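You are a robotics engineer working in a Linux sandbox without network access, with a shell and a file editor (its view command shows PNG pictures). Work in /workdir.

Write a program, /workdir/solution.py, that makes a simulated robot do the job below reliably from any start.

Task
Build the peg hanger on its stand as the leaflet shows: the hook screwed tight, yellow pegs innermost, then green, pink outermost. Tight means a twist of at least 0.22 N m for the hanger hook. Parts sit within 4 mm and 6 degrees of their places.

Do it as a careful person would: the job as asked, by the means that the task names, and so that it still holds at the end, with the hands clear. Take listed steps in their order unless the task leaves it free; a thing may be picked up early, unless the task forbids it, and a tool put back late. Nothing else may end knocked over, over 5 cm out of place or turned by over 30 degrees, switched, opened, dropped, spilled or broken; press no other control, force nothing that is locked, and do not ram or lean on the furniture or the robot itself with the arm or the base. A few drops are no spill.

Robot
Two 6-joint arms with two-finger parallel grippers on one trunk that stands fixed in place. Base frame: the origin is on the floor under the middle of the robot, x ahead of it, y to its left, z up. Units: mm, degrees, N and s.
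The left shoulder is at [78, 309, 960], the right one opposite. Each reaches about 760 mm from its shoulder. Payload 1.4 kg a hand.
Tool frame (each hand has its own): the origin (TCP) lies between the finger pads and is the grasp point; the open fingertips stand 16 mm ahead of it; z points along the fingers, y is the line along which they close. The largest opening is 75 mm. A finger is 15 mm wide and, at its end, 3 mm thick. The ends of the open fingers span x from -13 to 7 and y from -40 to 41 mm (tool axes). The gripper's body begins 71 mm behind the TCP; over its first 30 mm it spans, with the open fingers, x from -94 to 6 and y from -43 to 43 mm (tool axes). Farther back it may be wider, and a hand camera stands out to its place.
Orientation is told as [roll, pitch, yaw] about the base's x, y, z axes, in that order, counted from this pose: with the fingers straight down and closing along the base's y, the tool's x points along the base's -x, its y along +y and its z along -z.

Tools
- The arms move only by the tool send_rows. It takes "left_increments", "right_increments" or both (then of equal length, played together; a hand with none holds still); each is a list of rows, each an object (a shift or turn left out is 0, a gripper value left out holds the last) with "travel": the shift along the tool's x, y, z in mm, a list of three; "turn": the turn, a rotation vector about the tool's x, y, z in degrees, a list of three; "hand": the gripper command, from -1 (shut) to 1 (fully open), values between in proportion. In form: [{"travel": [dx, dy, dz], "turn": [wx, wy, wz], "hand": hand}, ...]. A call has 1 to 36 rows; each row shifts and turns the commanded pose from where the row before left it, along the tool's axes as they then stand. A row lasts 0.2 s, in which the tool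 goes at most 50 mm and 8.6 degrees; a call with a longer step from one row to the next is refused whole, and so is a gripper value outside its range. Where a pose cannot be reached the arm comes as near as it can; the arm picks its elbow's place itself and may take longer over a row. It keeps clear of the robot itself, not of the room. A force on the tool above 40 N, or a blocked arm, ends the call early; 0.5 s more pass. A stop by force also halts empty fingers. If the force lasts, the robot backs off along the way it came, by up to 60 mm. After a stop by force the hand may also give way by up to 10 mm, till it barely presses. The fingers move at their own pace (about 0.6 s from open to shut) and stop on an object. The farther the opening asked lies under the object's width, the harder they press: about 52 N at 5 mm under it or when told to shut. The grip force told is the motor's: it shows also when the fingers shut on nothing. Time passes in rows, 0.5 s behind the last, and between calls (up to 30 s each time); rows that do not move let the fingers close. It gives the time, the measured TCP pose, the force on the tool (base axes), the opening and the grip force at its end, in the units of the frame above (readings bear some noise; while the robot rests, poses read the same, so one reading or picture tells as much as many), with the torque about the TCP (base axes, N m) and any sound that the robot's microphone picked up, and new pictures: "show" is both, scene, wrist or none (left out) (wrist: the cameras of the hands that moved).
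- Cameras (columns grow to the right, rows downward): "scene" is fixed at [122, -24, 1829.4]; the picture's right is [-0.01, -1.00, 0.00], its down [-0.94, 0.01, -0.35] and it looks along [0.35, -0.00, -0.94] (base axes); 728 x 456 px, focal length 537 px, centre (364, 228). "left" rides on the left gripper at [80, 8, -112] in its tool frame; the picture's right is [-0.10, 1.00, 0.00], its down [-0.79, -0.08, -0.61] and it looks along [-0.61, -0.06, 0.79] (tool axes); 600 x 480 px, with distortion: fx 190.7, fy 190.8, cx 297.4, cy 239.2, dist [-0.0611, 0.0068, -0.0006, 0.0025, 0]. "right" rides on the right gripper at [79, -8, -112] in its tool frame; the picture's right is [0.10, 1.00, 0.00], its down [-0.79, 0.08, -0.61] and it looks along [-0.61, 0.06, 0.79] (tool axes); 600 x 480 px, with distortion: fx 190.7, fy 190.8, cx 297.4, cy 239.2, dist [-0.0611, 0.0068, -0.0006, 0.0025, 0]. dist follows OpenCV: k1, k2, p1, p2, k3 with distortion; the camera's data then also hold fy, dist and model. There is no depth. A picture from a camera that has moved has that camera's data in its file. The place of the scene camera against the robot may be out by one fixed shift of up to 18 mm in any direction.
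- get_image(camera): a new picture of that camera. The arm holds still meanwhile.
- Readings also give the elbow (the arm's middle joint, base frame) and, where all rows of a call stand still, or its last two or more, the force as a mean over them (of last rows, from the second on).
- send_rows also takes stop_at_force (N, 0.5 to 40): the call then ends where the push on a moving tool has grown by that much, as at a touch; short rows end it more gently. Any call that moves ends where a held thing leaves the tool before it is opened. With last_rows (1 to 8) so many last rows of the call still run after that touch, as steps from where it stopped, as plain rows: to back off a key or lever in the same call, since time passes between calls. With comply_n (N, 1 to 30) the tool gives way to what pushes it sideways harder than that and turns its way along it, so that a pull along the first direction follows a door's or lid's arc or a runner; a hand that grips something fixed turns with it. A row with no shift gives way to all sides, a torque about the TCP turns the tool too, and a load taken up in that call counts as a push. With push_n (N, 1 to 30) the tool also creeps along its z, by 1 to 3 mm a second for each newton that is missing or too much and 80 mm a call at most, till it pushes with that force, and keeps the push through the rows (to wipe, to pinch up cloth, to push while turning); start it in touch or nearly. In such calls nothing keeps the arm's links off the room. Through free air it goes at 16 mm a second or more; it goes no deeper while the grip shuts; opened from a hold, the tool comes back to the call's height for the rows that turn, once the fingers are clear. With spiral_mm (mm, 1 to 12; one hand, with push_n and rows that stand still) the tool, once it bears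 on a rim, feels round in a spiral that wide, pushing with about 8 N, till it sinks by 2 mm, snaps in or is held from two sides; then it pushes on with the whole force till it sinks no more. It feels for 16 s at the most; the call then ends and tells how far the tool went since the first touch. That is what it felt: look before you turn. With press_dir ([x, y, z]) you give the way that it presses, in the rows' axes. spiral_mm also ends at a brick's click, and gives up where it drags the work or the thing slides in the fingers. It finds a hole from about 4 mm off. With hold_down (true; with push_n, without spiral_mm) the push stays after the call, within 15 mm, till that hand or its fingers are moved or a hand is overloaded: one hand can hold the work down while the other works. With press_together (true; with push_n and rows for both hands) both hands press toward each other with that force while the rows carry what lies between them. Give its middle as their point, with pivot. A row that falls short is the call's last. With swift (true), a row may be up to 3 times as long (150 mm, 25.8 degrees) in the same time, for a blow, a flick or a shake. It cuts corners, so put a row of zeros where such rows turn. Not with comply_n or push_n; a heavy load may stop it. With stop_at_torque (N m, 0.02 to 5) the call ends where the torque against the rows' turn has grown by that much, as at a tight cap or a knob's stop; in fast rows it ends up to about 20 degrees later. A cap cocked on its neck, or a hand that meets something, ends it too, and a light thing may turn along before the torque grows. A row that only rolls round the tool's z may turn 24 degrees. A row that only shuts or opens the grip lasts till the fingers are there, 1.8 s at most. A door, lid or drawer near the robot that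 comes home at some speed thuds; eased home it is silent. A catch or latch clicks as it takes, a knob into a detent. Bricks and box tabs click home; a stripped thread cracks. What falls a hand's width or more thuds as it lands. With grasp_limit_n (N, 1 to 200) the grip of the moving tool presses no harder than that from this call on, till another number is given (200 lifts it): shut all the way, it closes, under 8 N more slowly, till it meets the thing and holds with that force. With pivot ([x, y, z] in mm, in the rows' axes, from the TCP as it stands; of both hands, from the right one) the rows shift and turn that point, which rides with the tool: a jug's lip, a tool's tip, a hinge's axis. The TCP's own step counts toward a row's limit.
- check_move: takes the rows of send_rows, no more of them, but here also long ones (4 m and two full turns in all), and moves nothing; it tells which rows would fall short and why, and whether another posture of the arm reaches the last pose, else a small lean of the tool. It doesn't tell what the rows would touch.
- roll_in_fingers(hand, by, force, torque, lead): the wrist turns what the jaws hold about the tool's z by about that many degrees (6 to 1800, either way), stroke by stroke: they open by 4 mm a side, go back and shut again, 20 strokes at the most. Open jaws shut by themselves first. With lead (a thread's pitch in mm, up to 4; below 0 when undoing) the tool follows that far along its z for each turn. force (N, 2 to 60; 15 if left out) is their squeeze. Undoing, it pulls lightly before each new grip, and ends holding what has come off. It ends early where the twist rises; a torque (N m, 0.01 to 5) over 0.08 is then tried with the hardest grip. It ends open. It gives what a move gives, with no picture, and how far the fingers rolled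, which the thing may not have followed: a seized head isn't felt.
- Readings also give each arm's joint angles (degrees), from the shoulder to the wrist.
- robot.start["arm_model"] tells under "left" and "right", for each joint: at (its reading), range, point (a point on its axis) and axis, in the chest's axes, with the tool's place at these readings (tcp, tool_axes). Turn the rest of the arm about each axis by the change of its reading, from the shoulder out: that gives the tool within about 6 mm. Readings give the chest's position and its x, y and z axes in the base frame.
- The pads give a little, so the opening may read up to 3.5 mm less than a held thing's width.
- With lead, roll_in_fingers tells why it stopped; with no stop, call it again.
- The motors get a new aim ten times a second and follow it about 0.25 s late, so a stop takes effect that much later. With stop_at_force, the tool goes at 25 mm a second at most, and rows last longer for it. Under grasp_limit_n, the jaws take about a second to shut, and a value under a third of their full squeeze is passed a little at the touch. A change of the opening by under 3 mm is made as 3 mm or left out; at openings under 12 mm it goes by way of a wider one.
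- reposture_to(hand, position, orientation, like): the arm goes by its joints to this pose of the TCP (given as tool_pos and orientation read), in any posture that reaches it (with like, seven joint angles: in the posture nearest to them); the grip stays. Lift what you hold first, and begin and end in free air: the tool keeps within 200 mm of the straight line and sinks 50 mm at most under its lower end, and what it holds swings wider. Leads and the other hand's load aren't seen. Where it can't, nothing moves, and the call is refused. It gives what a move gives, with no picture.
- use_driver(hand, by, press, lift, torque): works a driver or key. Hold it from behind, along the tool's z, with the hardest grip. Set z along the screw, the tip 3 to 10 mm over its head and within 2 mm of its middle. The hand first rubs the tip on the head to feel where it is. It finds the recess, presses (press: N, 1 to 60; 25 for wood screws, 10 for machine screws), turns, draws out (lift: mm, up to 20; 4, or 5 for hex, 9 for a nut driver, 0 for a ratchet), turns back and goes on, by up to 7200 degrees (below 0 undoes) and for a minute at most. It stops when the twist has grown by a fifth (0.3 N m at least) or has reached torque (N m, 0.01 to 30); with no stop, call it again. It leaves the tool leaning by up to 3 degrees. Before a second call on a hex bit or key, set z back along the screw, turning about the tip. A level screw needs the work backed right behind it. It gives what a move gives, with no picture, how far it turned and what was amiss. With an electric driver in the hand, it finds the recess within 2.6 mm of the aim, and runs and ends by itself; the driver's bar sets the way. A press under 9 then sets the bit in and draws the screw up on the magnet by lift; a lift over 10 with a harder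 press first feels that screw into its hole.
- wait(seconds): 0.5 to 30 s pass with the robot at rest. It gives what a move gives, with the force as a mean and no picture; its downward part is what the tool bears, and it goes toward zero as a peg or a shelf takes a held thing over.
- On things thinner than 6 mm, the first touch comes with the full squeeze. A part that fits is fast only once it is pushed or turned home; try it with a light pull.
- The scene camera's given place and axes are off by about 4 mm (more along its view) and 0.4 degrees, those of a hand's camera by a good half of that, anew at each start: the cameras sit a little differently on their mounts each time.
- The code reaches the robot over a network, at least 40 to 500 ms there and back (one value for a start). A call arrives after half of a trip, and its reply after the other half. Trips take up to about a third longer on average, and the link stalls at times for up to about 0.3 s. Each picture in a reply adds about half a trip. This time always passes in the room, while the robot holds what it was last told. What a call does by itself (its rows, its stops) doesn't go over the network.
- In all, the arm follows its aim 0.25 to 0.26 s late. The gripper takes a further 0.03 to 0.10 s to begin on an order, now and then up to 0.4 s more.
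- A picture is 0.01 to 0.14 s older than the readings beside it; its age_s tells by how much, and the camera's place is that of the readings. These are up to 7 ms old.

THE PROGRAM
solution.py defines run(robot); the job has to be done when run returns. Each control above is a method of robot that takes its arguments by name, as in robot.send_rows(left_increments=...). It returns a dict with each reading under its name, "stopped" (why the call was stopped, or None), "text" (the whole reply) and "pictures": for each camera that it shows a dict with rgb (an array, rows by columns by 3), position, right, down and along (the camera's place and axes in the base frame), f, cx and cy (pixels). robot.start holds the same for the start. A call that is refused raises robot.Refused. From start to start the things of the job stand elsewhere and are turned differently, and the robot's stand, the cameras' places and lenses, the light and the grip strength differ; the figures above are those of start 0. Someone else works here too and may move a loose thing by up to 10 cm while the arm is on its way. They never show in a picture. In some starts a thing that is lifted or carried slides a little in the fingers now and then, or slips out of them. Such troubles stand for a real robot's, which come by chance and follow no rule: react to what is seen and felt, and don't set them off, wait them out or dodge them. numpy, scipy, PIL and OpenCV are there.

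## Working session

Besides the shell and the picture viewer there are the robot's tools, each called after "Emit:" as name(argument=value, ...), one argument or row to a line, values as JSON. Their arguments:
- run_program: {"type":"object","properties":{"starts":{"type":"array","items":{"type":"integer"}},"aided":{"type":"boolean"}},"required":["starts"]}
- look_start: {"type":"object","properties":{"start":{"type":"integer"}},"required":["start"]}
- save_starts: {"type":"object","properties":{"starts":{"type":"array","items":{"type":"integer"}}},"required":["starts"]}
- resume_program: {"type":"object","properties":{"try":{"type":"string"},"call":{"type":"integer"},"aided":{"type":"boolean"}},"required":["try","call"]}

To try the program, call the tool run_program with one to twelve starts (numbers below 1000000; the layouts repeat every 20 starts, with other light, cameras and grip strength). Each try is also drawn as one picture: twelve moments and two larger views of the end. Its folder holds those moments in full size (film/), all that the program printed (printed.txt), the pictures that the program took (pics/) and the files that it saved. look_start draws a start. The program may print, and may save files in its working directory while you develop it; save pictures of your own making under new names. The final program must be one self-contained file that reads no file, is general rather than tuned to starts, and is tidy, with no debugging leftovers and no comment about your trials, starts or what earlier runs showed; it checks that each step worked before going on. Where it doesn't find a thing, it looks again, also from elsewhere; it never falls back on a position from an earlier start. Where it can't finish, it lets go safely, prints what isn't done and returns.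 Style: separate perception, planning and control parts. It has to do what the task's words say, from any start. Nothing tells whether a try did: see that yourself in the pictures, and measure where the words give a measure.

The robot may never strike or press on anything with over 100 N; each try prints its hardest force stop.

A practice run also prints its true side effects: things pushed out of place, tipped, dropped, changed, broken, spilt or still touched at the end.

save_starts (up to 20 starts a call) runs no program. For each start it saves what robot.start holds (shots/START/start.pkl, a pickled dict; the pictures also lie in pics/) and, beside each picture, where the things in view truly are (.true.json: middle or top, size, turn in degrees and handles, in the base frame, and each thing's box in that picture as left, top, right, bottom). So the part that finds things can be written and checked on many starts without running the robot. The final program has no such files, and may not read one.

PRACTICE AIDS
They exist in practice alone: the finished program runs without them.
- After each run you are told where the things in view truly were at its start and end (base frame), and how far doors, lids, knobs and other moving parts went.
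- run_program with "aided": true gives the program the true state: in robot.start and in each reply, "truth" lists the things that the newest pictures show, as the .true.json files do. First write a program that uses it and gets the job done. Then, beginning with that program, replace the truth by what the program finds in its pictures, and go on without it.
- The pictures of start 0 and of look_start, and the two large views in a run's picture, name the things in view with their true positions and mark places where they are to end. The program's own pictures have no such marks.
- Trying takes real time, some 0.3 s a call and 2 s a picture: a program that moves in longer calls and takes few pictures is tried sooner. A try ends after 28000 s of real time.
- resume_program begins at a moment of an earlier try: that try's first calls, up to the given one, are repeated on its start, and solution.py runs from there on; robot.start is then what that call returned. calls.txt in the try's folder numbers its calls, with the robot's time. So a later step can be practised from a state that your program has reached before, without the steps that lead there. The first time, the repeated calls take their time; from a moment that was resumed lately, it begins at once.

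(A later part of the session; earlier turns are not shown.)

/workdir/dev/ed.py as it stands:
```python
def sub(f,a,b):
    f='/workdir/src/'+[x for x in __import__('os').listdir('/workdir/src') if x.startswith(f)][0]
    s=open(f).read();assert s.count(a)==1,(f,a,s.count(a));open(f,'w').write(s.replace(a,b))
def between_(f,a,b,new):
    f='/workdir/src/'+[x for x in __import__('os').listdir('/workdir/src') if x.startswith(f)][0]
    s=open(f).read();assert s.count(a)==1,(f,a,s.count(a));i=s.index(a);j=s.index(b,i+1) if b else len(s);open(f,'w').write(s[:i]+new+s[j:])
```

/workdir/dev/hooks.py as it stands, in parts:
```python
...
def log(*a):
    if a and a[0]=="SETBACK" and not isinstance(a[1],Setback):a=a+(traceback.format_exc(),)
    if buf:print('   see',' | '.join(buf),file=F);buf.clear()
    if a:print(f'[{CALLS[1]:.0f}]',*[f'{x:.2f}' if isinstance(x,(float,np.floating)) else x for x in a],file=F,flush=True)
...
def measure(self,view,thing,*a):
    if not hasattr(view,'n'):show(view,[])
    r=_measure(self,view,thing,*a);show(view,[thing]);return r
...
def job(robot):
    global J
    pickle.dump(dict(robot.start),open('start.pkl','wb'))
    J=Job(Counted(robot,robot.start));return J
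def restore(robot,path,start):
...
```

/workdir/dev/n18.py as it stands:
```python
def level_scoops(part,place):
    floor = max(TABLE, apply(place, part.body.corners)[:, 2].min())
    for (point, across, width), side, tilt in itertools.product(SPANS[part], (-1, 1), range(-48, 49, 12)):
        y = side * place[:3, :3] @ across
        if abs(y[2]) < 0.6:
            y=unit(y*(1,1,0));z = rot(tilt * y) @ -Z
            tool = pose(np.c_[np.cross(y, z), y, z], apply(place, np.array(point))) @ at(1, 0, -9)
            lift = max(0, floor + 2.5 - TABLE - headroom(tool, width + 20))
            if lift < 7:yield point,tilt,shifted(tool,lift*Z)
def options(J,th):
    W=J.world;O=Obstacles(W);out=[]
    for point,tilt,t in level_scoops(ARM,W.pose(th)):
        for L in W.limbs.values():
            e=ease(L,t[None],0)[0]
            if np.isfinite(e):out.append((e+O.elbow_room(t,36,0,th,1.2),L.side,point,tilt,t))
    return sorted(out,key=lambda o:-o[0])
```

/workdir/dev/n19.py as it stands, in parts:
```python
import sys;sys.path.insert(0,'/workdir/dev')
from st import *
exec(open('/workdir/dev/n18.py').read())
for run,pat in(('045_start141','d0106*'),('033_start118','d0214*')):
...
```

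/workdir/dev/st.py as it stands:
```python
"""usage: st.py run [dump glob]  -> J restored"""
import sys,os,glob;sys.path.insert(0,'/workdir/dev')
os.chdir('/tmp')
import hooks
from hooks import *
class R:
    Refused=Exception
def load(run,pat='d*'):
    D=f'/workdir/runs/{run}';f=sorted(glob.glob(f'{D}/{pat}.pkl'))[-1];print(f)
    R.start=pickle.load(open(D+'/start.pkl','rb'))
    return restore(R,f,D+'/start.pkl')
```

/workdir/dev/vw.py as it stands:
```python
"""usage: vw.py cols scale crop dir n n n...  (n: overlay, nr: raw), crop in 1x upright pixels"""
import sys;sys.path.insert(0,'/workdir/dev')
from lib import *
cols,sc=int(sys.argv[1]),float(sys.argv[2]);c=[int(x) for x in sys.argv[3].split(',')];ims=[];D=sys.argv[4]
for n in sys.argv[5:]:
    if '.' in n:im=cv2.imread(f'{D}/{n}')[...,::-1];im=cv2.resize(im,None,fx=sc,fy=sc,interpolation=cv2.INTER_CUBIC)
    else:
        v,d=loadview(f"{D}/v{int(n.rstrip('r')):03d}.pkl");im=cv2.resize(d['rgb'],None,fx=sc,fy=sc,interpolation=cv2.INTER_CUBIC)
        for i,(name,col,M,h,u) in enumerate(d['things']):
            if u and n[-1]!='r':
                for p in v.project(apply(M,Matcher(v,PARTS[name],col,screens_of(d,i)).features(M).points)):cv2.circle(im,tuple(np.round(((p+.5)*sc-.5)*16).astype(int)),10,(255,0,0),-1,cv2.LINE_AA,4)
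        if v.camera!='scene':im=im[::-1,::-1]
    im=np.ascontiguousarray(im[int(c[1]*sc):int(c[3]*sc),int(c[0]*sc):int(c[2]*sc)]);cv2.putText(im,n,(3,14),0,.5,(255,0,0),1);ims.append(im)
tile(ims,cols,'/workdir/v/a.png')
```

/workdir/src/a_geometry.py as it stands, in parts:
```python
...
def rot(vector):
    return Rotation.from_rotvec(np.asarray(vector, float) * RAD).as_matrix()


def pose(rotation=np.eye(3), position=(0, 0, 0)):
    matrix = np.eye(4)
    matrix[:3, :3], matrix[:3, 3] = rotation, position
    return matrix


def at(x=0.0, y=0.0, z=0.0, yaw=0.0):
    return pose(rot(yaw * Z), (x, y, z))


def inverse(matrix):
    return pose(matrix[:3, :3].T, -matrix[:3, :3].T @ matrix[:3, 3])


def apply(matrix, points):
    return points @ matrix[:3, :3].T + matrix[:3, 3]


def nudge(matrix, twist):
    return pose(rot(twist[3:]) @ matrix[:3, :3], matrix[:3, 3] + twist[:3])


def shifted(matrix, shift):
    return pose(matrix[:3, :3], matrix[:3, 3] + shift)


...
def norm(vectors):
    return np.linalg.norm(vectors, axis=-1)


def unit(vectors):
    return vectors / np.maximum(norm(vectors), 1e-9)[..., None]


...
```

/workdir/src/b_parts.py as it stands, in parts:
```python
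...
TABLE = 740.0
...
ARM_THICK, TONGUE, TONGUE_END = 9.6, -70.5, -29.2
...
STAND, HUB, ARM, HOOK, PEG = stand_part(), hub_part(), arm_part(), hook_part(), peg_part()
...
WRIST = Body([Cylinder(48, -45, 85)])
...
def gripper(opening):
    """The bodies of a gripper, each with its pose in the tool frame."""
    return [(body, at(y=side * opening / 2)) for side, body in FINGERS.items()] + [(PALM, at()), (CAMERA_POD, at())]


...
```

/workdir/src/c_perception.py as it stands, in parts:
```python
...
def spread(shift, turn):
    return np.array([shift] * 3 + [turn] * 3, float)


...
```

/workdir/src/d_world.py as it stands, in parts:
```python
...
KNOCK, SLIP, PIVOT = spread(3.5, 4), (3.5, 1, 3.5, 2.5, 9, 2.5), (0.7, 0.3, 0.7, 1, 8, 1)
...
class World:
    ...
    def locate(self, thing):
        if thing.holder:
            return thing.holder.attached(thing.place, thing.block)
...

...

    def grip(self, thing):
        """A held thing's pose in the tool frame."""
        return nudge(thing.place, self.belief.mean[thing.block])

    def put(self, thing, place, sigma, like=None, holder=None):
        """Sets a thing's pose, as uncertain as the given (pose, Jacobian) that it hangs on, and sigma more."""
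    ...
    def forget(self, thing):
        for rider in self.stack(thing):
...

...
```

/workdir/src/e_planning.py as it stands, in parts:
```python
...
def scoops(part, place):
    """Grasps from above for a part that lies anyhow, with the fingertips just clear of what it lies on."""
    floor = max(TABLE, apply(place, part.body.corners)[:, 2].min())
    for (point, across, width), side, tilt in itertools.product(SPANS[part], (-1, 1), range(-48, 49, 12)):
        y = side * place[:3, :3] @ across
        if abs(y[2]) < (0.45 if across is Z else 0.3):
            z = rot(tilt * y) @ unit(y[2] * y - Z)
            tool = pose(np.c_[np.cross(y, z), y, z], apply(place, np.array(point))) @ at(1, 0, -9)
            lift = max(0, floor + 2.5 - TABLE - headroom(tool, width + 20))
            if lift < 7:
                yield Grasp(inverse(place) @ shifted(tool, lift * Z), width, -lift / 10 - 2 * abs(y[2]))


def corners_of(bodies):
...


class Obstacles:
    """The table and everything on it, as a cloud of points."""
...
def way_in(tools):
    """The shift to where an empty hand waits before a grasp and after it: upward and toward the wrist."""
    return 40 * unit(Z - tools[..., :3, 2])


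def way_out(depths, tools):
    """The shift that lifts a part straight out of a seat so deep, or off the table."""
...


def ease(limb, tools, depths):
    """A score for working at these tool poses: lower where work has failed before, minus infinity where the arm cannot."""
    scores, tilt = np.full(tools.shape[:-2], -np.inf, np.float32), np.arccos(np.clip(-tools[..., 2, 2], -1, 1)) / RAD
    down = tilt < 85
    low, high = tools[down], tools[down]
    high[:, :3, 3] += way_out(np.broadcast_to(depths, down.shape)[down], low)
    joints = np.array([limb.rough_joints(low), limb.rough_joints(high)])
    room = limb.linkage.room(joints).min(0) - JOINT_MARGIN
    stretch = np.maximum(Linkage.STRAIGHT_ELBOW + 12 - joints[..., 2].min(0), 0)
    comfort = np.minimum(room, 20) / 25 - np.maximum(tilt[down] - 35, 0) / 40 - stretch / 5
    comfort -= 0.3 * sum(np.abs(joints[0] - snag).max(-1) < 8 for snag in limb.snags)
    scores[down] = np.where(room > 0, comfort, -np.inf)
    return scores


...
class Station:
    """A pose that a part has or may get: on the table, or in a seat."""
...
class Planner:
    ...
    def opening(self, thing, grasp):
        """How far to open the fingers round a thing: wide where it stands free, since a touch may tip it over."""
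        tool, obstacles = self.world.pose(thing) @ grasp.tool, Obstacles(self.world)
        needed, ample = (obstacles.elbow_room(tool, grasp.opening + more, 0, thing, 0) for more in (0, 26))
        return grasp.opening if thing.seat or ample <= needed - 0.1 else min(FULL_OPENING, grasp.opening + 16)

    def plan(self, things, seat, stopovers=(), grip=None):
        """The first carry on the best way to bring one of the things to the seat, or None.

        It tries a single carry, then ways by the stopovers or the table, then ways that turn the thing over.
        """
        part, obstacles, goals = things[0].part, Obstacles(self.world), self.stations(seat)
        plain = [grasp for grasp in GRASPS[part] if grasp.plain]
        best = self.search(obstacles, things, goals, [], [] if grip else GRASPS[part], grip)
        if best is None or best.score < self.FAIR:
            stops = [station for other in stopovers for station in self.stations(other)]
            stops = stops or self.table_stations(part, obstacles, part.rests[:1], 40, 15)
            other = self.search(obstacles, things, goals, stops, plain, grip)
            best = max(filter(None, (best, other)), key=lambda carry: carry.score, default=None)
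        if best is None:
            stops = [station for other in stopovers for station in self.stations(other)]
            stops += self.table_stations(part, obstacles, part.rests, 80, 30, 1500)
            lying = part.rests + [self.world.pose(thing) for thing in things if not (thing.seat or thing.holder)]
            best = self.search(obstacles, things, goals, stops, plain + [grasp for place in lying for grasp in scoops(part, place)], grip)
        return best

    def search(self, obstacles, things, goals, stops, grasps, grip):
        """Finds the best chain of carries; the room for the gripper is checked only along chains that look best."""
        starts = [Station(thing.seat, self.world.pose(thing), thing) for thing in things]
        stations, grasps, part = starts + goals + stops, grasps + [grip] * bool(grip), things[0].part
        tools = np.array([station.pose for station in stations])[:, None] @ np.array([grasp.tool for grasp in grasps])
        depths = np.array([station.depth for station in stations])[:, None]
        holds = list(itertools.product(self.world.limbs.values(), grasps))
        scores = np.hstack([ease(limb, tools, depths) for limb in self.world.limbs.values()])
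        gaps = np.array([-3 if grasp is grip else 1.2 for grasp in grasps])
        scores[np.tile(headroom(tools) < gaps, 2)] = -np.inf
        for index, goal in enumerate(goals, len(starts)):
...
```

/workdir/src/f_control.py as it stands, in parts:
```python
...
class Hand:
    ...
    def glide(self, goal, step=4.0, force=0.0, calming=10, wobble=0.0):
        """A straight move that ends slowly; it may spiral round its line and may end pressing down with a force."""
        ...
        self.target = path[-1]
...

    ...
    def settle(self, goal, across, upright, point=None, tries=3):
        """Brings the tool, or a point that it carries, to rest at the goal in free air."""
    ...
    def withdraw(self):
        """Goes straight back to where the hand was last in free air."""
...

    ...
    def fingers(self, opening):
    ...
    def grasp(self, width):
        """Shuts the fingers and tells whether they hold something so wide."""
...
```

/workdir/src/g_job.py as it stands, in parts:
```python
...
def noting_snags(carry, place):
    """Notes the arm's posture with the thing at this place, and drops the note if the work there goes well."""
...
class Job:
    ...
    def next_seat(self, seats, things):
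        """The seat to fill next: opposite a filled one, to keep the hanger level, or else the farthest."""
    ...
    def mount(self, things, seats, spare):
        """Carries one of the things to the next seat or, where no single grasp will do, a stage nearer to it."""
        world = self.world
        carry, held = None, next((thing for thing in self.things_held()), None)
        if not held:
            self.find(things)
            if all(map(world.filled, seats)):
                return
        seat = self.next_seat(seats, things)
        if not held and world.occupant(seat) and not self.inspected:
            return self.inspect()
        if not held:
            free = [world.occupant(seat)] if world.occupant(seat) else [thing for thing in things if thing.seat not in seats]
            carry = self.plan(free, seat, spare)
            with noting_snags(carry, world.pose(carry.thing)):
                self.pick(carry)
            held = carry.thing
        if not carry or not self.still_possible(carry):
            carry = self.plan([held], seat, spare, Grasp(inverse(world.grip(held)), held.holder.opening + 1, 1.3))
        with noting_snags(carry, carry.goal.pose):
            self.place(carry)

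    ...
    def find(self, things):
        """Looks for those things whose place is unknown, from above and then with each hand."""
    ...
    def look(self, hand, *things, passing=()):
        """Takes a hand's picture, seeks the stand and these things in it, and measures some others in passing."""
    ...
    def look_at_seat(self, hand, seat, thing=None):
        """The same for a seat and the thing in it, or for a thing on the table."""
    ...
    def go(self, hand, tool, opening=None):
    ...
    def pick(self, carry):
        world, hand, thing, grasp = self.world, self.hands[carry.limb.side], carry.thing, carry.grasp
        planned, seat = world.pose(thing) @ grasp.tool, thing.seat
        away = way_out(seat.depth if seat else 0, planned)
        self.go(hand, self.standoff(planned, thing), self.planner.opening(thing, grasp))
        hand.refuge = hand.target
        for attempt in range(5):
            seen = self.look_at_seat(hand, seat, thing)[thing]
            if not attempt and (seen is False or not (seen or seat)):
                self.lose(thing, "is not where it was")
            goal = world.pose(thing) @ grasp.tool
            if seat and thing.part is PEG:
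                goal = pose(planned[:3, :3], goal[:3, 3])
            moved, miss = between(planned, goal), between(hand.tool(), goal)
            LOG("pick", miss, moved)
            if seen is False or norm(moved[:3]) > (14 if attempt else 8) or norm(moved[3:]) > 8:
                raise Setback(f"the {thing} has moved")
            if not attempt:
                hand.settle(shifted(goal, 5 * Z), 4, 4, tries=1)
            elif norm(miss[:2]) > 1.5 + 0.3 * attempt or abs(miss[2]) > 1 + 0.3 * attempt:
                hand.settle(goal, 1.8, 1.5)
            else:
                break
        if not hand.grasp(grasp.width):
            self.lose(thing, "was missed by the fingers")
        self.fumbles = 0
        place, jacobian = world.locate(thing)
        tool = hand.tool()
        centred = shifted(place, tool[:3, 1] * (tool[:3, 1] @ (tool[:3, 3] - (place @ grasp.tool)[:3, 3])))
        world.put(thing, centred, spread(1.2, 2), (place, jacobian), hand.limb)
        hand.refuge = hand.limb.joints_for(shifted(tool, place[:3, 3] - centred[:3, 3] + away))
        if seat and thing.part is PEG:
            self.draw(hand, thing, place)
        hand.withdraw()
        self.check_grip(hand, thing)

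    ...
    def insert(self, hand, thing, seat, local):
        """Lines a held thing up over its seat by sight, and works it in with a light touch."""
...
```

```bash
cd /workdir; cat > solution.py <<'E'
import sys;sys.path.insert(0,'/workdir/dev')
import hooks
from hooks import *
exec(open('/workdir/dev/n18.py').read())
def run(robot):
    D='/workdir/runs/045_start141/'
    J=restore(robot,D+'d0106_put_the_arms_into_the_hub_6.pkl',D+'start.pkl');W=J.world;P=J.planner
    try:
        th=next(a for a in J.arms if not a.seat)
        s,side,point,tilt,tool=next(o for o in options(J,th) if o[2][0]==0 and abs(o[3])<=24)
        hand=J.hands[side];limb=hand.limb;log(side,point,tilt,tool)
        g=inverse(W.pose(th))@tool
        J.go(hand,shifted(tool,way_in(tool)),40);hand.refuge=hand.target
        for k in range(3):
            log(J.look_at_seat(hand,None,th)[th],W.pose(th))
            hand.settle(shifted(W.pose(th)@g,(5 if not k else 0)*Z),2,2)
        hand.fingers(0);log('shut',limb.opening);J.look(hand)
        hand.withdraw();log('up',limb.opening);J.look(hand)
        place=tool@inverse(g);
        grip=inverse(g);sign=np.sign(grip[1,2]);grip=nudge(grip,np.r_[0,0,0,np.cross(grip[:3,2],sign*Y)/norm(np.cross(grip[:3,2],Y))*np.degrees(np.arccos(abs(grip[1,2])))])
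        W.put(th,hand.tool()@grip,spread(2,3),None,limb);J.look(hand);log(W.measure(J.latest,th,SLIP),W.grip(th))
        O,grip,opts=Obstacles(W),W.grip(th),[]
        corners=corners_of(gripper(30)+[(ARM.body,grip),(WRIST,at(-44,0,-270))])
        for x,y,yaw,roll in itertools.product(range(400,640,40),range(-400,401,40),range(-180,180,20),(-65,65)):
            t=at(x,y,0,yaw)@pose(rot(roll*X))@pose(rot(90*X))@inverse(pose(grip[:3,:3]))
            if (t@grip)[2,2]<0:continue
            t[2,3]=TABLE+4-apply(t,corners)[:,2].min()
            gap=O.tree.query(apply(t,corners[::9]),distance_upper_bound=110)[0].min()
            opts.append((ease(limb,t[None],0)[0]+min(gap,110)/20,t))
        s,t=max(opts,key=lambda o:o[0]);log('drop',s,t,t@grip)
        J.go(hand,shifted(t,way_in(t)));hand.refuge=hand.target;hand.glide(t);J.look(hand);W.forget(th);hand.fingers(30);J.look(hand);hand.withdraw();J.look(hand)
        J.find([th])
    except Exception:log(traceback.format_exc());print(traceback.format_exc())
    log('END')
E
```

```text
(no output)
```

Emit:
resume_program(
  try="045_start141",
  call=202,
)

```text
start 141: the program ran to its end; ended at 639 s after 24 calls; force stops 0; side effects: none; picture: runs/049_start141/film.png
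truly, at the start (base frame, mm): hanger hub middle [725.0, 240.0, 765.0], turned -89.0 degrees; hanger arm middle [396.0, 242.0, 761.0], turned -86.0 degrees; hanger arm middle [446.0, 246.0, 761.0], turned -86.0 degrees; hanger arm middle [496.0, 250.0, 761.0], turned -86.0 degrees; hanger arm middle [545.0, 254.0, 761.0], turned -86.0 degrees; hanging peg middle [510.0, -369.0, 797.0], turned -90.0 degrees; hanging peg middle [460.0, -231.0, 797.0], turned -90.0 degrees; hanging peg middle [460.0, -369.0, 797.0], turned -90.0 degrees; hanging peg middle [560.0, -369.0, 797.0], turned -90.0 degrees; hanging peg middle [460.0, -323.0, 797.0], turned -90.0 degrees; hanging peg middle [510.0, -277.0, 797.0], turned -90.0 degrees; hanging peg middle [560.0, -231.0, 797.0], turned -90.0 degrees; hanging peg middle [510.0, -231.0, 797.0], turned -90.0 degrees; hanging peg middle [560.0, -277.0, 797.0], turned -90.0 degrees; hanging peg middle [560.0, -323.0, 797.0], turned -90.0 degrees; hanging peg middle [460.0, -277.0, 797.0], turned -90.0 degrees
truly, at the end (base frame, mm): hanger hub middle [535.0, 0.0, 851.0], turned -135.0 degrees; hanger arm middle [411.0, 384.0, 755.0], turned 24.0 degrees; hanger arm middle [473.0, 62.0, 846.0], turned 135.0 degrees; hanger arm middle [597.0, 62.0, 846.0], turned 45.0 degrees; hanger arm middle [598.0, -62.0, 846.0], turned -45.0 degrees; hanging peg middle [510.0, -369.0, 797.0], turned -90.0 degrees; hanging peg middle [460.0, -231.0, 797.0], turned -90.0 degrees; hanging peg middle [460.0, -369.0, 797.0], turned -90.0 degrees; hanging peg middle [560.0, -369.0, 797.0], turned -90.0 degrees; hanging peg middle [460.0, -323.0, 797.0], turned -90.0 degrees; hanging peg middle [510.0, -277.0, 797.0], turned -90.0 degrees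; hanging peg middle [560.0, -231.0, 797.0], turned -90.0 degrees; hanging peg middle [510.0, -231.0, 797.0], turned -90.0 degrees; hanging peg middle [560.0, -277.0, 797.0], turned -90.0 degrees; hanging peg middle [560.0, -323.0, 797.0], turned -90.0 degrees; hanging peg middle [460.0, -277.0, 797.0], turned -90.0 degrees
```

```bash
cd /workdir; grep -vE "  miss" runs/049_start141/log.txt | cut -c1-200; python3 dev/vw.py 4 1 100,60,500,400 runs/049_start141 3 4r 5r 6 7 8r 9r 10
```

```text
[0] left (0, 0, -4.6) -24 [[ -0.43   0.88   0.19 415.79]
 [  0.81   0.47  -0.36 -51.71]
 [ -0.41   0.    -0.91 764.8 ]
 [  0.     0.     0.     1.  ]]
   see #1 | stand 0.87/0.7/198 0.9 X5 | arm 0.84/1.0/247 0.3 X1 | hub 0.73/0.7/138 1.3 X1
[584] True [[  0.47   0.4   -0.79 414.33]
 [ -0.88   0.2   -0.42 -57.71]
 [ -0.01   0.9    0.45 758.98]
 [  0.     0.     0.     1.  ]]
   see #2 | stand 0.78/0.8/241 1.4 X3 | arm 0.85/1.0/279 0.3 X1 | hub 0.82/0.8/153 1.4 X2
[589] True [[  0.47   0.39  -0.79 414.31]
 [ -0.88   0.2   -0.42 -57.59]
 [ -0.01   0.9    0.44 758.95]
 [  0.     0.     0.     1.  ]]
   see #3 | stand 0.77/0.8/246 0.4 X2 | arm 0.77/1.0/272 0.3 X3 | hub 0.84/0.8/151 1.3 X1
[592] True [[  0.47   0.39  -0.79 414.35]
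 [ -0.88   0.2   -0.42 -57.56]
 [ -0.     0.9    0.44 758.97]
 [  0.     0.     0.     1.  ]]
[601] shut 10.00
   see #4 | stand 0.80/0.8/249 0.6 X2
[605] up 10.00
   see #5 | stand 0.87/0.7/198 0.5 X3
   see #6 | stand 0.85/0.7/197 0.2 X3 | arm 0.87/0.5/177 2.0 X1
[605] True [[-0.92 -0.4  -0.   -1.54]
 [-0.01  0.04 -1.   -5.94]
 [ 0.4  -0.92 -0.04  7.68]
 [ 0.    0.    0.    1.  ]]
[605] drop 4.08 [[ -0.74  -0.17   0.65 400.  ]
 [ -0.65   0.43  -0.63 400.  ]
 [ -0.17  -0.89  -0.42 770.68]
 [  0.     0.     0.     1.  ]] [[  0.94  -0.31   0.14 407.17]
 [  0.34   0.85  -0.4  393.66]
 [ -0.     0.42   0.91 772.96]
 [  0.     0.     0.     1.  ]]
   see #7 | stand 0.82/0.7/75 2.6 X3
   see #8 | stand 0.83/0.7/75 1.4 X2
   see #9 | stand 0.91/0.9/102 1.4 X2
[632] FIND ['blue arm']
   see #10 | arm 0.03/1.0/138 2.3 X3
[638] FOUND blue arm [416.4  375.43 754.3 ] [ 0.01  1.   -0.01] 23.88 
[638] END
```

View /workdir/v/a.png

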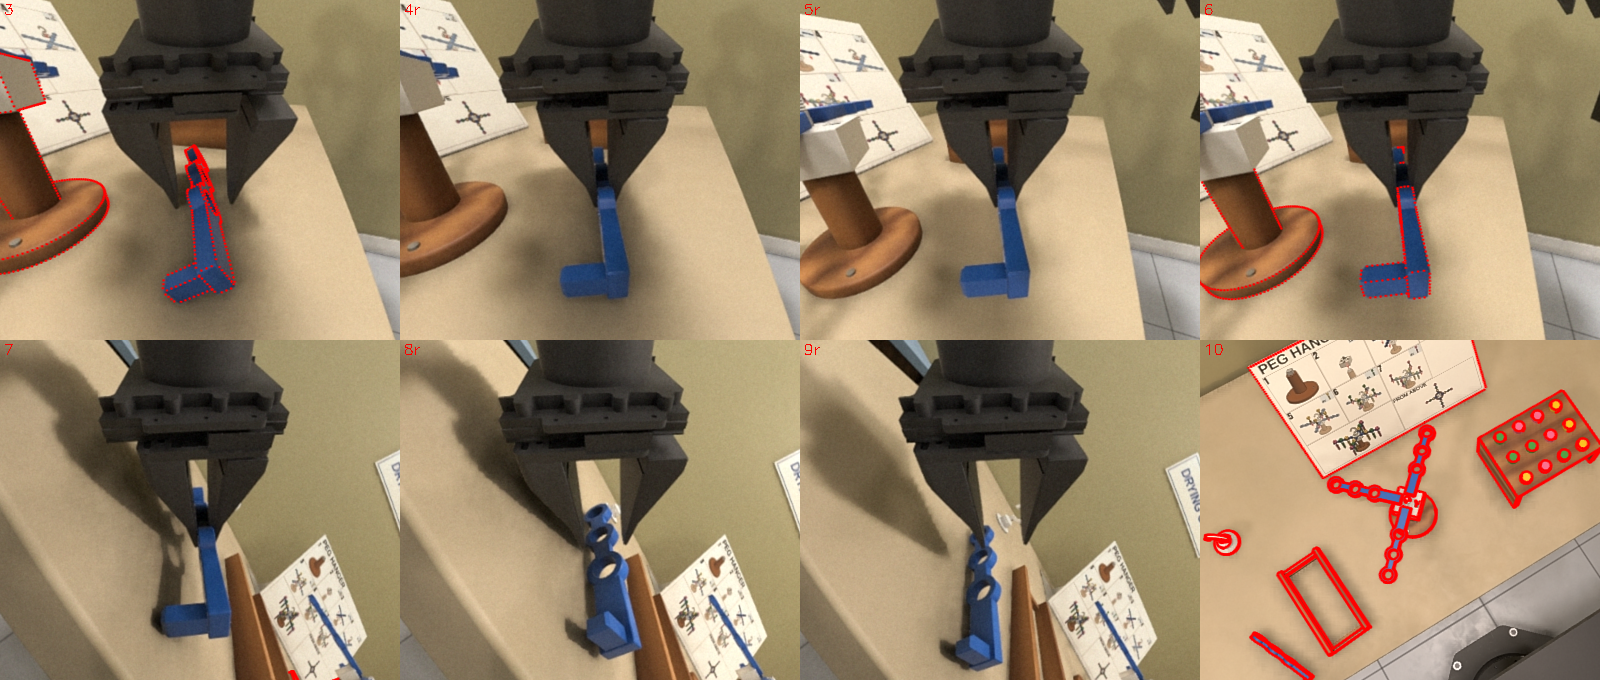

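```bash
cd /workdir; python3 - <<'E'
import sys;sys.path.insert(0,'dev')
from ed import *
sub('e_','''    down = tilt < 85
    low, high = tools[down], tools[down]
    high[:, :3, 3] += way_out(np.broadcast_to(depths, down.shape)[down], low)
''','''    usable = (tilt < 85) | (np.abs(tools[..., 2, 1]) > 0.95)
    low, high = tools[usable], tools[usable]
    high[:, :3, 3] += way_out(np.broadcast_to(depths, usable.shape)[usable], low)
''')
sub('e_','tilt[down]','tilt[usable]')
sub('e_','scores[down]','scores[usable]')
sub('e_','''    """The shift to where an empty hand waits before a grasp and after it: upward and toward the wrist."""
    return 40 * unit(Z - tools[..., :3, 2])
''','''    """The shift to where an empty hand waits before a grasp and after it: along the pads, upward and toward the wrist."""
    across = tools[..., :3, 1]
    return 40 * unit(Z - across * across[..., 2:] - tools[..., :3, 2])
''')
sub('e_','abs(y[2]) < (0.45 if across is Z else 0.3)','abs(y[2]) < 0.3')
sub('d_','''    def grip(self, thing):
''','''    def pinched(self, thing):
        """A thing's pose once the fingers shut on it from above: they set a leaning arm up on its edge."""
        place = self.pose(thing)
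        if thing.part is not ARM or thing.holder or abs(place[2, 1]) < 0.75:
            return place
        x, y, middle = unit(place[:3, 0] * (1, 1, 0)), np.sign(place[2, 1]) * Z, -ARM_THICK / 2 * Z
        return pose(np.c_[x, y, np.cross(x, y)], apply(place, middle)) @ at(*-middle)

    def grip(self, thing):
''')
sub('e_','tool, obstacles = self.world.pose(thing) @ grasp.tool','tool, obstacles = self.world.pinched(thing) @ grasp.tool')
sub('e_','lying = part.rests + [self.world.pose(thing)','lying = part.rests + [self.world.pinched(thing)')
sub('e_','Station(thing.seat, self.world.pose(thing), thing)','Station(thing.seat, self.world.pinched(thing), thing)')
sub('g_','with noting_snags(carry, world.pose(carry.thing))','with noting_snags(carry, world.pinched(carry.thing))')
sub('g_','planned, seat = world.pose(thing) @ grasp.tool','planned, seat = world.pinched(thing) @ grasp.tool')
sub('g_','goal = world.pose(thing) @ grasp.tool','goal = world.pinched(thing) @ grasp.tool')
sub('g_','''        place, jacobian = world.locate(thing)
        tool = hand.tool()
''','''        place, tool = world.pinched(thing), hand.tool()
''')
sub('g_','world.put(thing, centred, spread(1.2, 2), (place, jacobian), hand.limb)','world.put(thing, centred, spread(1.2, 2), world.locate(thing), hand.limb)')
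E
cat > dev/n20.py <<'E'
import sys;sys.path.insert(0,'/workdir/dev')
from st import *
import time
for run,pat in(('045_start141','d0106*'),('033_start118','d0214*')):
    J=load(run,pat);W=J.world;P=J.planner
    free=[a for a in J.arms if not a.seat and a.place is not None]
    seat=J.next_seat(J.sockets,J.arms)
    t=time.time();c=P.plan(free,seat);print(time.time()-t)
    if c:print(c.limb.side,c.score,c.goal.seat is seat,c.grasp.width,(W.pinched(c.thing)@c.grasp.tool).round(2),(c.goal.pose@c.grasp.tool).round(2),sep='\n')
E
python3 dev/n20.py
```

```text
/workdir/runs/045_start141/d0106_put_the_arms_into_the_hub_6.pkl
6.7881920337677
/workdir/runs/033_start118/d0214_put_the_arms_into_the_hub_10.pkl
2.376904010772705
right
-4.8380966
True
9.6
[[ -0.69   0.65   0.31 392.18]
 [  0.59   0.76  -0.26  -8.76]
 [ -0.41   0.    -0.91 763.98]
 [  0.     0.     0.     1.  ]]
[[ -0.36  -0.01   0.93 462.92]
 [ -0.93  -0.02  -0.36 -60.26]
 [  0.02  -1.    -0.   859.24]
 [  0.     0.     0.     1.  ]]
```

```bash
cd /workdir && ls && diff -r src src_046 | head -200 && cat solution.py | head -40
```

```text
bak
dev
log.txt
pics
runs
shots
solution.py
solution_042.py
solution_046.py
src
src_025
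src_026
src_027
src_028
src_029
src_030
src_031
src_032
src_033
src_041
src_042
src_044pre
src_046
src_bak1
start0
v
diff -r src/d_world.py src_046/d_world.py
199,206d198
<     def pinched(self, thing):
<         """A thing's pose once the fingers shut on it from above: they set a leaning arm up on its edge."""
<         place = self.pose(thing)
<         if thing.part is not ARM or thing.holder or abs(place[2, 1]) < 0.75:
<             return place
<         x, y, middle = unit(place[:3, 0] * (1, 1, 0)), np.sign(place[2, 1]) * Z, -ARM_THICK / 2 * Z
<         return pose(np.c_[x, y, np.cross(x, y)], apply(place, middle)) @ at(*-middle)
< 
diff -r src/e_planning.py src_046/e_planning.py
80c80
<         if abs(y[2]) < 0.3:
---
>         if abs(y[2]) < (0.45 if across is Z else 0.3):
139,141c139,140
<     """The shift to where an empty hand waits before a grasp and after it: along the pads, upward and toward the wrist."""
<     across = tools[..., :3, 1]
<     return 40 * unit(Z - across * across[..., 2:] - tools[..., :3, 2])
---
>     """The shift to where an empty hand waits before a grasp and after it: upward and toward the wrist."""
>     return 40 * unit(Z - tools[..., :3, 2])
153,155c152,154
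<     usable = (tilt < 85) | (np.abs(tools[..., 2, 1]) > 0.95)
<     low, high = tools[usable], tools[usable]
<     high[:, :3, 3] += way_out(np.broadcast_to(depths, usable.shape)[usable], low)
---
>     down = tilt < 85
>     low, high = tools[down], tools[down]
>     high[:, :3, 3] += way_out(np.broadcast_to(depths, down.shape)[down], low)
159c158
<     comfort = np.minimum(room, 20) / 25 - np.maximum(tilt[usable] - 35, 0) / 40 - stretch / 5
---
>     comfort = np.minimum(room, 20) / 25 - np.maximum(tilt[down] - 35, 0) / 40 - stretch / 5
161c160
<     scores[usable] = np.where(room > 0, comfort, -np.inf)
---
>     scores[down] = np.where(room > 0, comfort, -np.inf)
241c240
<         tool, obstacles = self.world.pinched(thing) @ grasp.tool, Obstacles(self.world)
---
>         tool, obstacles = self.world.pose(thing) @ grasp.tool, Obstacles(self.world)
261c260
<             lying = part.rests + [self.world.pinched(thing) for thing in things if not (thing.seat or thing.holder)]
---
>             lying = part.rests + [self.world.pose(thing) for thing in things if not (thing.seat or thing.holder)]
267c266
<         starts = [Station(thing.seat, self.world.pinched(thing), thing) for thing in things]
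---
>         starts = [Station(thing.seat, self.world.pose(thing), thing) for thing in things]
diff -r src/g_job.py src_046/g_job.py
141c141
<             with noting_snags(carry, world.pinched(carry.thing)):
---
>             with noting_snags(carry, world.pose(carry.thing)):
445c445
<         planned, seat = world.pinched(thing) @ grasp.tool, thing.seat
---
>         planned, seat = world.pose(thing) @ grasp.tool, thing.seat
453c453
<             goal = world.pinched(thing) @ grasp.tool
---
>             goal = world.pose(thing) @ grasp.tool
469c469,470
<         place, tool = world.pinched(thing), hand.tool()
---
>         place, jacobian = world.locate(thing)
>         tool = hand.tool()
471c472
<         world.put(thing, centred, spread(1.2, 2), world.locate(thing), hand.limb)
---
>         world.put(thing, centred, spread(1.2, 2), (place, jacobian), hand.limb)
import sys;sys.path.insert(0,'/workdir/dev')
import hooks
from hooks import *
exec(open('/workdir/dev/n18.py').read())
def run(robot):
    D='/workdir/runs/045_start141/'
    J=restore(robot,D+'d0106_put_the_arms_into_the_hub_6.pkl',D+'start.pkl');W=J.world;P=J.planner
    try:
        th=next(a for a in J.arms if not a.seat)
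        s,side,point,tilt,tool=next(o for o in options(J,th) if o[2][0]==0 and abs(o[3])<=24)
        hand=J.hands[side];limb=hand.limb;log(side,point,tilt,tool)
        g=inverse(W.pose(th))@tool
        J.go(hand,shifted(tool,way_in(tool)),40);hand.refuge=hand.target
        for k in range(3):
            log(J.look_at_seat(hand,None,th)[th],W.pose(th))
            hand.settle(shifted(W.pose(th)@g,(5 if not k else 0)*Z),2,2)
        hand.fingers(0);log('shut',limb.opening);J.look(hand)
        hand.withdraw();log('up',limb.opening);J.look(hand)
        place=tool@inverse(g);
        grip=inverse(g);sign=np.sign(grip[1,2]);grip=nudge(grip,np.r_[0,0,0,np.cross(grip[:3,2],sign*Y)/norm(np.cross(grip[:3,2],Y))*np.degrees(np.arccos(abs(grip[1,2])))])
        W.put(th,hand.tool()@grip,spread(2,3),None,limb);J.look(hand);log(W.measure(J.latest,th,SLIP),W.grip(th))
        O,grip,opts=Obstacles(W),W.grip(th),[]
        corners=corners_of(gripper(30)+[(ARM.body,grip),(WRIST,at(-44,0,-270))])
        for x,y,yaw,roll in itertools.product(range(400,640,40),range(-400,401,40),range(-180,180,20),(-65,65)):
            t=at(x,y,0,yaw)@pose(rot(roll*X))@pose(rot(90*X))@inverse(pose(grip[:3,:3]))
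            if (t@grip)[2,2]<0:continue
            t[2,3]=TABLE+4-apply(t,corners)[:,2].min()
            gap=O.tree.query(apply(t,corners[::9]),distance_upper_bound=110)[0].min()
            opts.append((ease(limb,t[None],0)[0]+min(gap,110)/20,t))
        s,t=max(opts,key=lambda o:o[0]);log('drop',s,t,t@grip)
        J.go(hand,shifted(t,way_in(t)));hand.refuge=hand.target;hand.glide(t);J.look(hand);W.forget(th);hand.fingers(30);J.look(hand);hand.withdraw();J.look(hand)
        J.find([th])
    except Exception:log(traceback.format_exc());print(traceback.format_exc())
    log('END')
```

```bash
cd /workdir && cat dev/hooks.py && cat dev/full.py && cat dev/n20.py && cat dev/sb.sh
```

```text
"""development logging"""
import lib,time,pickle,traceback
from lib import *
T0=time.time();F=open('log.txt','w');J=None;N=[0];buf=[];CALLS=[0,0.]
def log(*a):
    if a and a[0]=="SETBACK" and not isinstance(a[1],Setback):a=a+(traceback.format_exc(),)
    if buf:print('   see',' | '.join(buf),file=F);buf.clear()
    if a:print(f'[{CALLS[1]:.0f}]',*[f'{x:.2f}' if isinstance(x,(float,np.floating)) else x for x in a],file=F,flush=True)
def trace(view,thing,fit,place,expected):
    if fit:d=between(place,fit.pose);s=d+fit.pull;buf.append(f'{thing.part.name} {fit.quality:.2f}/{fit.seen:.1f}/{fit.evidence:.0f} {norm(d[:3]):.1f} X{s@np.linalg.solve(expected+fit.covariance,s):.0f}')
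    else:buf.append(thing.part.name+' -')
def show(view,things):
    W=J.world
    if not hasattr(view,'n'):
        log();N[0]+=1;view.n=N[0];view.shown=set();view.png=cv2.imencode('.png',np.clip(view.image,0,255).astype(np.uint8))[1];buf.insert(0,f'#{N[0]}')
    view.shown|=set(things);view.pose=W.camera(view)[0]
    pickle.dump(dict(camera=view.camera,jpg=view.png,pose=view.pose,told=view.told,focal=view.focal,middle=view.middle,dist=view.distortion,things=[(t.part.name,t.colour,W.pose(t),bool(t.holder),t in view.shown) for t in W.known()],tools={k:(l.tool()[0],l.opening) for k,l in W.limbs.items()}),open(f'v{view.n:03d}.pkl','wb'))
_measure,_search=World.measure,Job.search
def measure(self,view,thing,*a):
    if not hasattr(view,'n'):show(view,[])
    r=_measure(self,view,thing,*a);show(view,[thing]);return r
def search(self,view,*a,**k):
    if not hasattr(view,'n'):show(view,[])
    before=set(self.world.known());_search(self,view,*a,**k);show(view,self.world.known())
    for t in set(self.world.known())-before:
        if self.surveyed:P=self.world.pose(t);log('FOUND',t,P[:3,3],P[2,:3],yawof(P),'seat' if t.seat else '')
World.measure,Job.search=measure,search
KNOWN=("time","left_","right_","chest","left joints allow","right joints allow")
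def note(hand,reply):
    CALLS[1]=reply['time']
    extra=[l for l in reply['text'].splitlines() if not l.startswith(KNOWN)]
    if extra and not all(l.startswith(('Done','Moved','done')) for l in extra):
        if extra!=note.last:log('TEXT',hand.side,extra,*([reply[hand.side+k] for k in('_ft_force','_torque','_tool_pos')]+[hand.tool()[:3,3]] if reply['stopped'] else []))
        note.last=extra
note.last=None
def seats():return [J.tenon,J.stud]+J.holes+J.sockets+sum(J.rings.values(),[])
def dump(name):
    W=J.world;S=seats();name=f'd{J.robot.calls:04d}_{name}'
    pickle.dump(dict(flags={k:getattr(J,k) for k in('surveyed','inspected','tight','screwed','square','dragged')},tables=W.table_colours,mean=W.belief.mean,cov=W.belief.covariance,things=[(t.place,t.holder and t.holder.side,t.seat and S.index(t.seat),t.home) for t in W.things],hands={k:(h.aim,h.target,h.misses,h.limb.joints,h.limb.opening,h.refuge) for k,h in J.hands.items()}),open(name+'.pkl','wb'));log('DUMP',name,'call',J.robot.calls,'real',round(time.time()-T0),'cpu',round(time.process_time()))
lib.LOG=log;lib.TRACE=trace;lib.NOTE=note;lib.DUMP=dump
class Counted:
    def __init__(s,robot,start):s.robot,s.start,s.calls,s.Refused=robot,start,0,robot.Refused
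    def __getattr__(s,k):
        s.calls+=1;return getattr(s.robot,k)
def job(robot):
    global J
    pickle.dump(dict(robot.start),open('start.pkl','wb'))
    J=Job(Counted(robot,robot.start));return J
def restore(robot,path,start):
    global J
    J=Job(Counted(robot,pickle.load(open(start,'rb'))));W=J.world;d=pickle.load(open(path,'rb'));S=seats()
    W.belief.mean,W.belief.covariance=d['mean'],d['cov'];W.table_colours=d.get('tables',{})
    for t,(p,h,s,*o) in zip(W.things,d['things']):t.place,t.holder,t.seat,t.home=p,h and W.limbs[h],None if s is None else S[s],(o or [True])[0]
    J.__dict__.update(d.get('flags',{}))
    for k,h in J.hands.items():h.aim,h.target,h.misses,h.limb.joints,h.limb.opening,h.refuge=d['hands'][k];h.reply=robot.start
    return J
import sys;sys.path.insert(0,'/workdir/dev')
import hooks
from hooks import *
def run(robot):
    J=job(robot)
    try:J.build()
    except Exception:log(traceback.format_exc());print(traceback.format_exc())
    log('END')
import sys;sys.path.insert(0,'/workdir/dev')
from st import *
import time
for run,pat in(('045_start141','d0106*'),('033_start118','d0214*')):
    J=load(run,pat);W=J.world;P=J.planner
    free=[a for a in J.arms if not a.seat and a.place is not None]
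    seat=J.next_seat(J.sockets,J.arms)
    t=time.time();c=P.plan(free,seat);print(time.time()-t)
    if c:print(c.limb.side,c.score,c.goal.seat is seat,c.grasp.width,(W.pinched(c.thing)@c.grasp.tool).round(2),(c.goal.pose@c.grasp.tool).round(2),sep='\n')
for d in runs/$1_*; do echo "== $d $(tail -1 $d/log.txt | cut -c1-20) $(cat $d/printed.txt | head -2 | tr '\n' ' ')"; grep -E "SETBACK|FIND|FOUND|JUDGE.*False|Traceback|thud|crack" $d/log.txt | cut -c1-130 | head -${2:-12}; done
```

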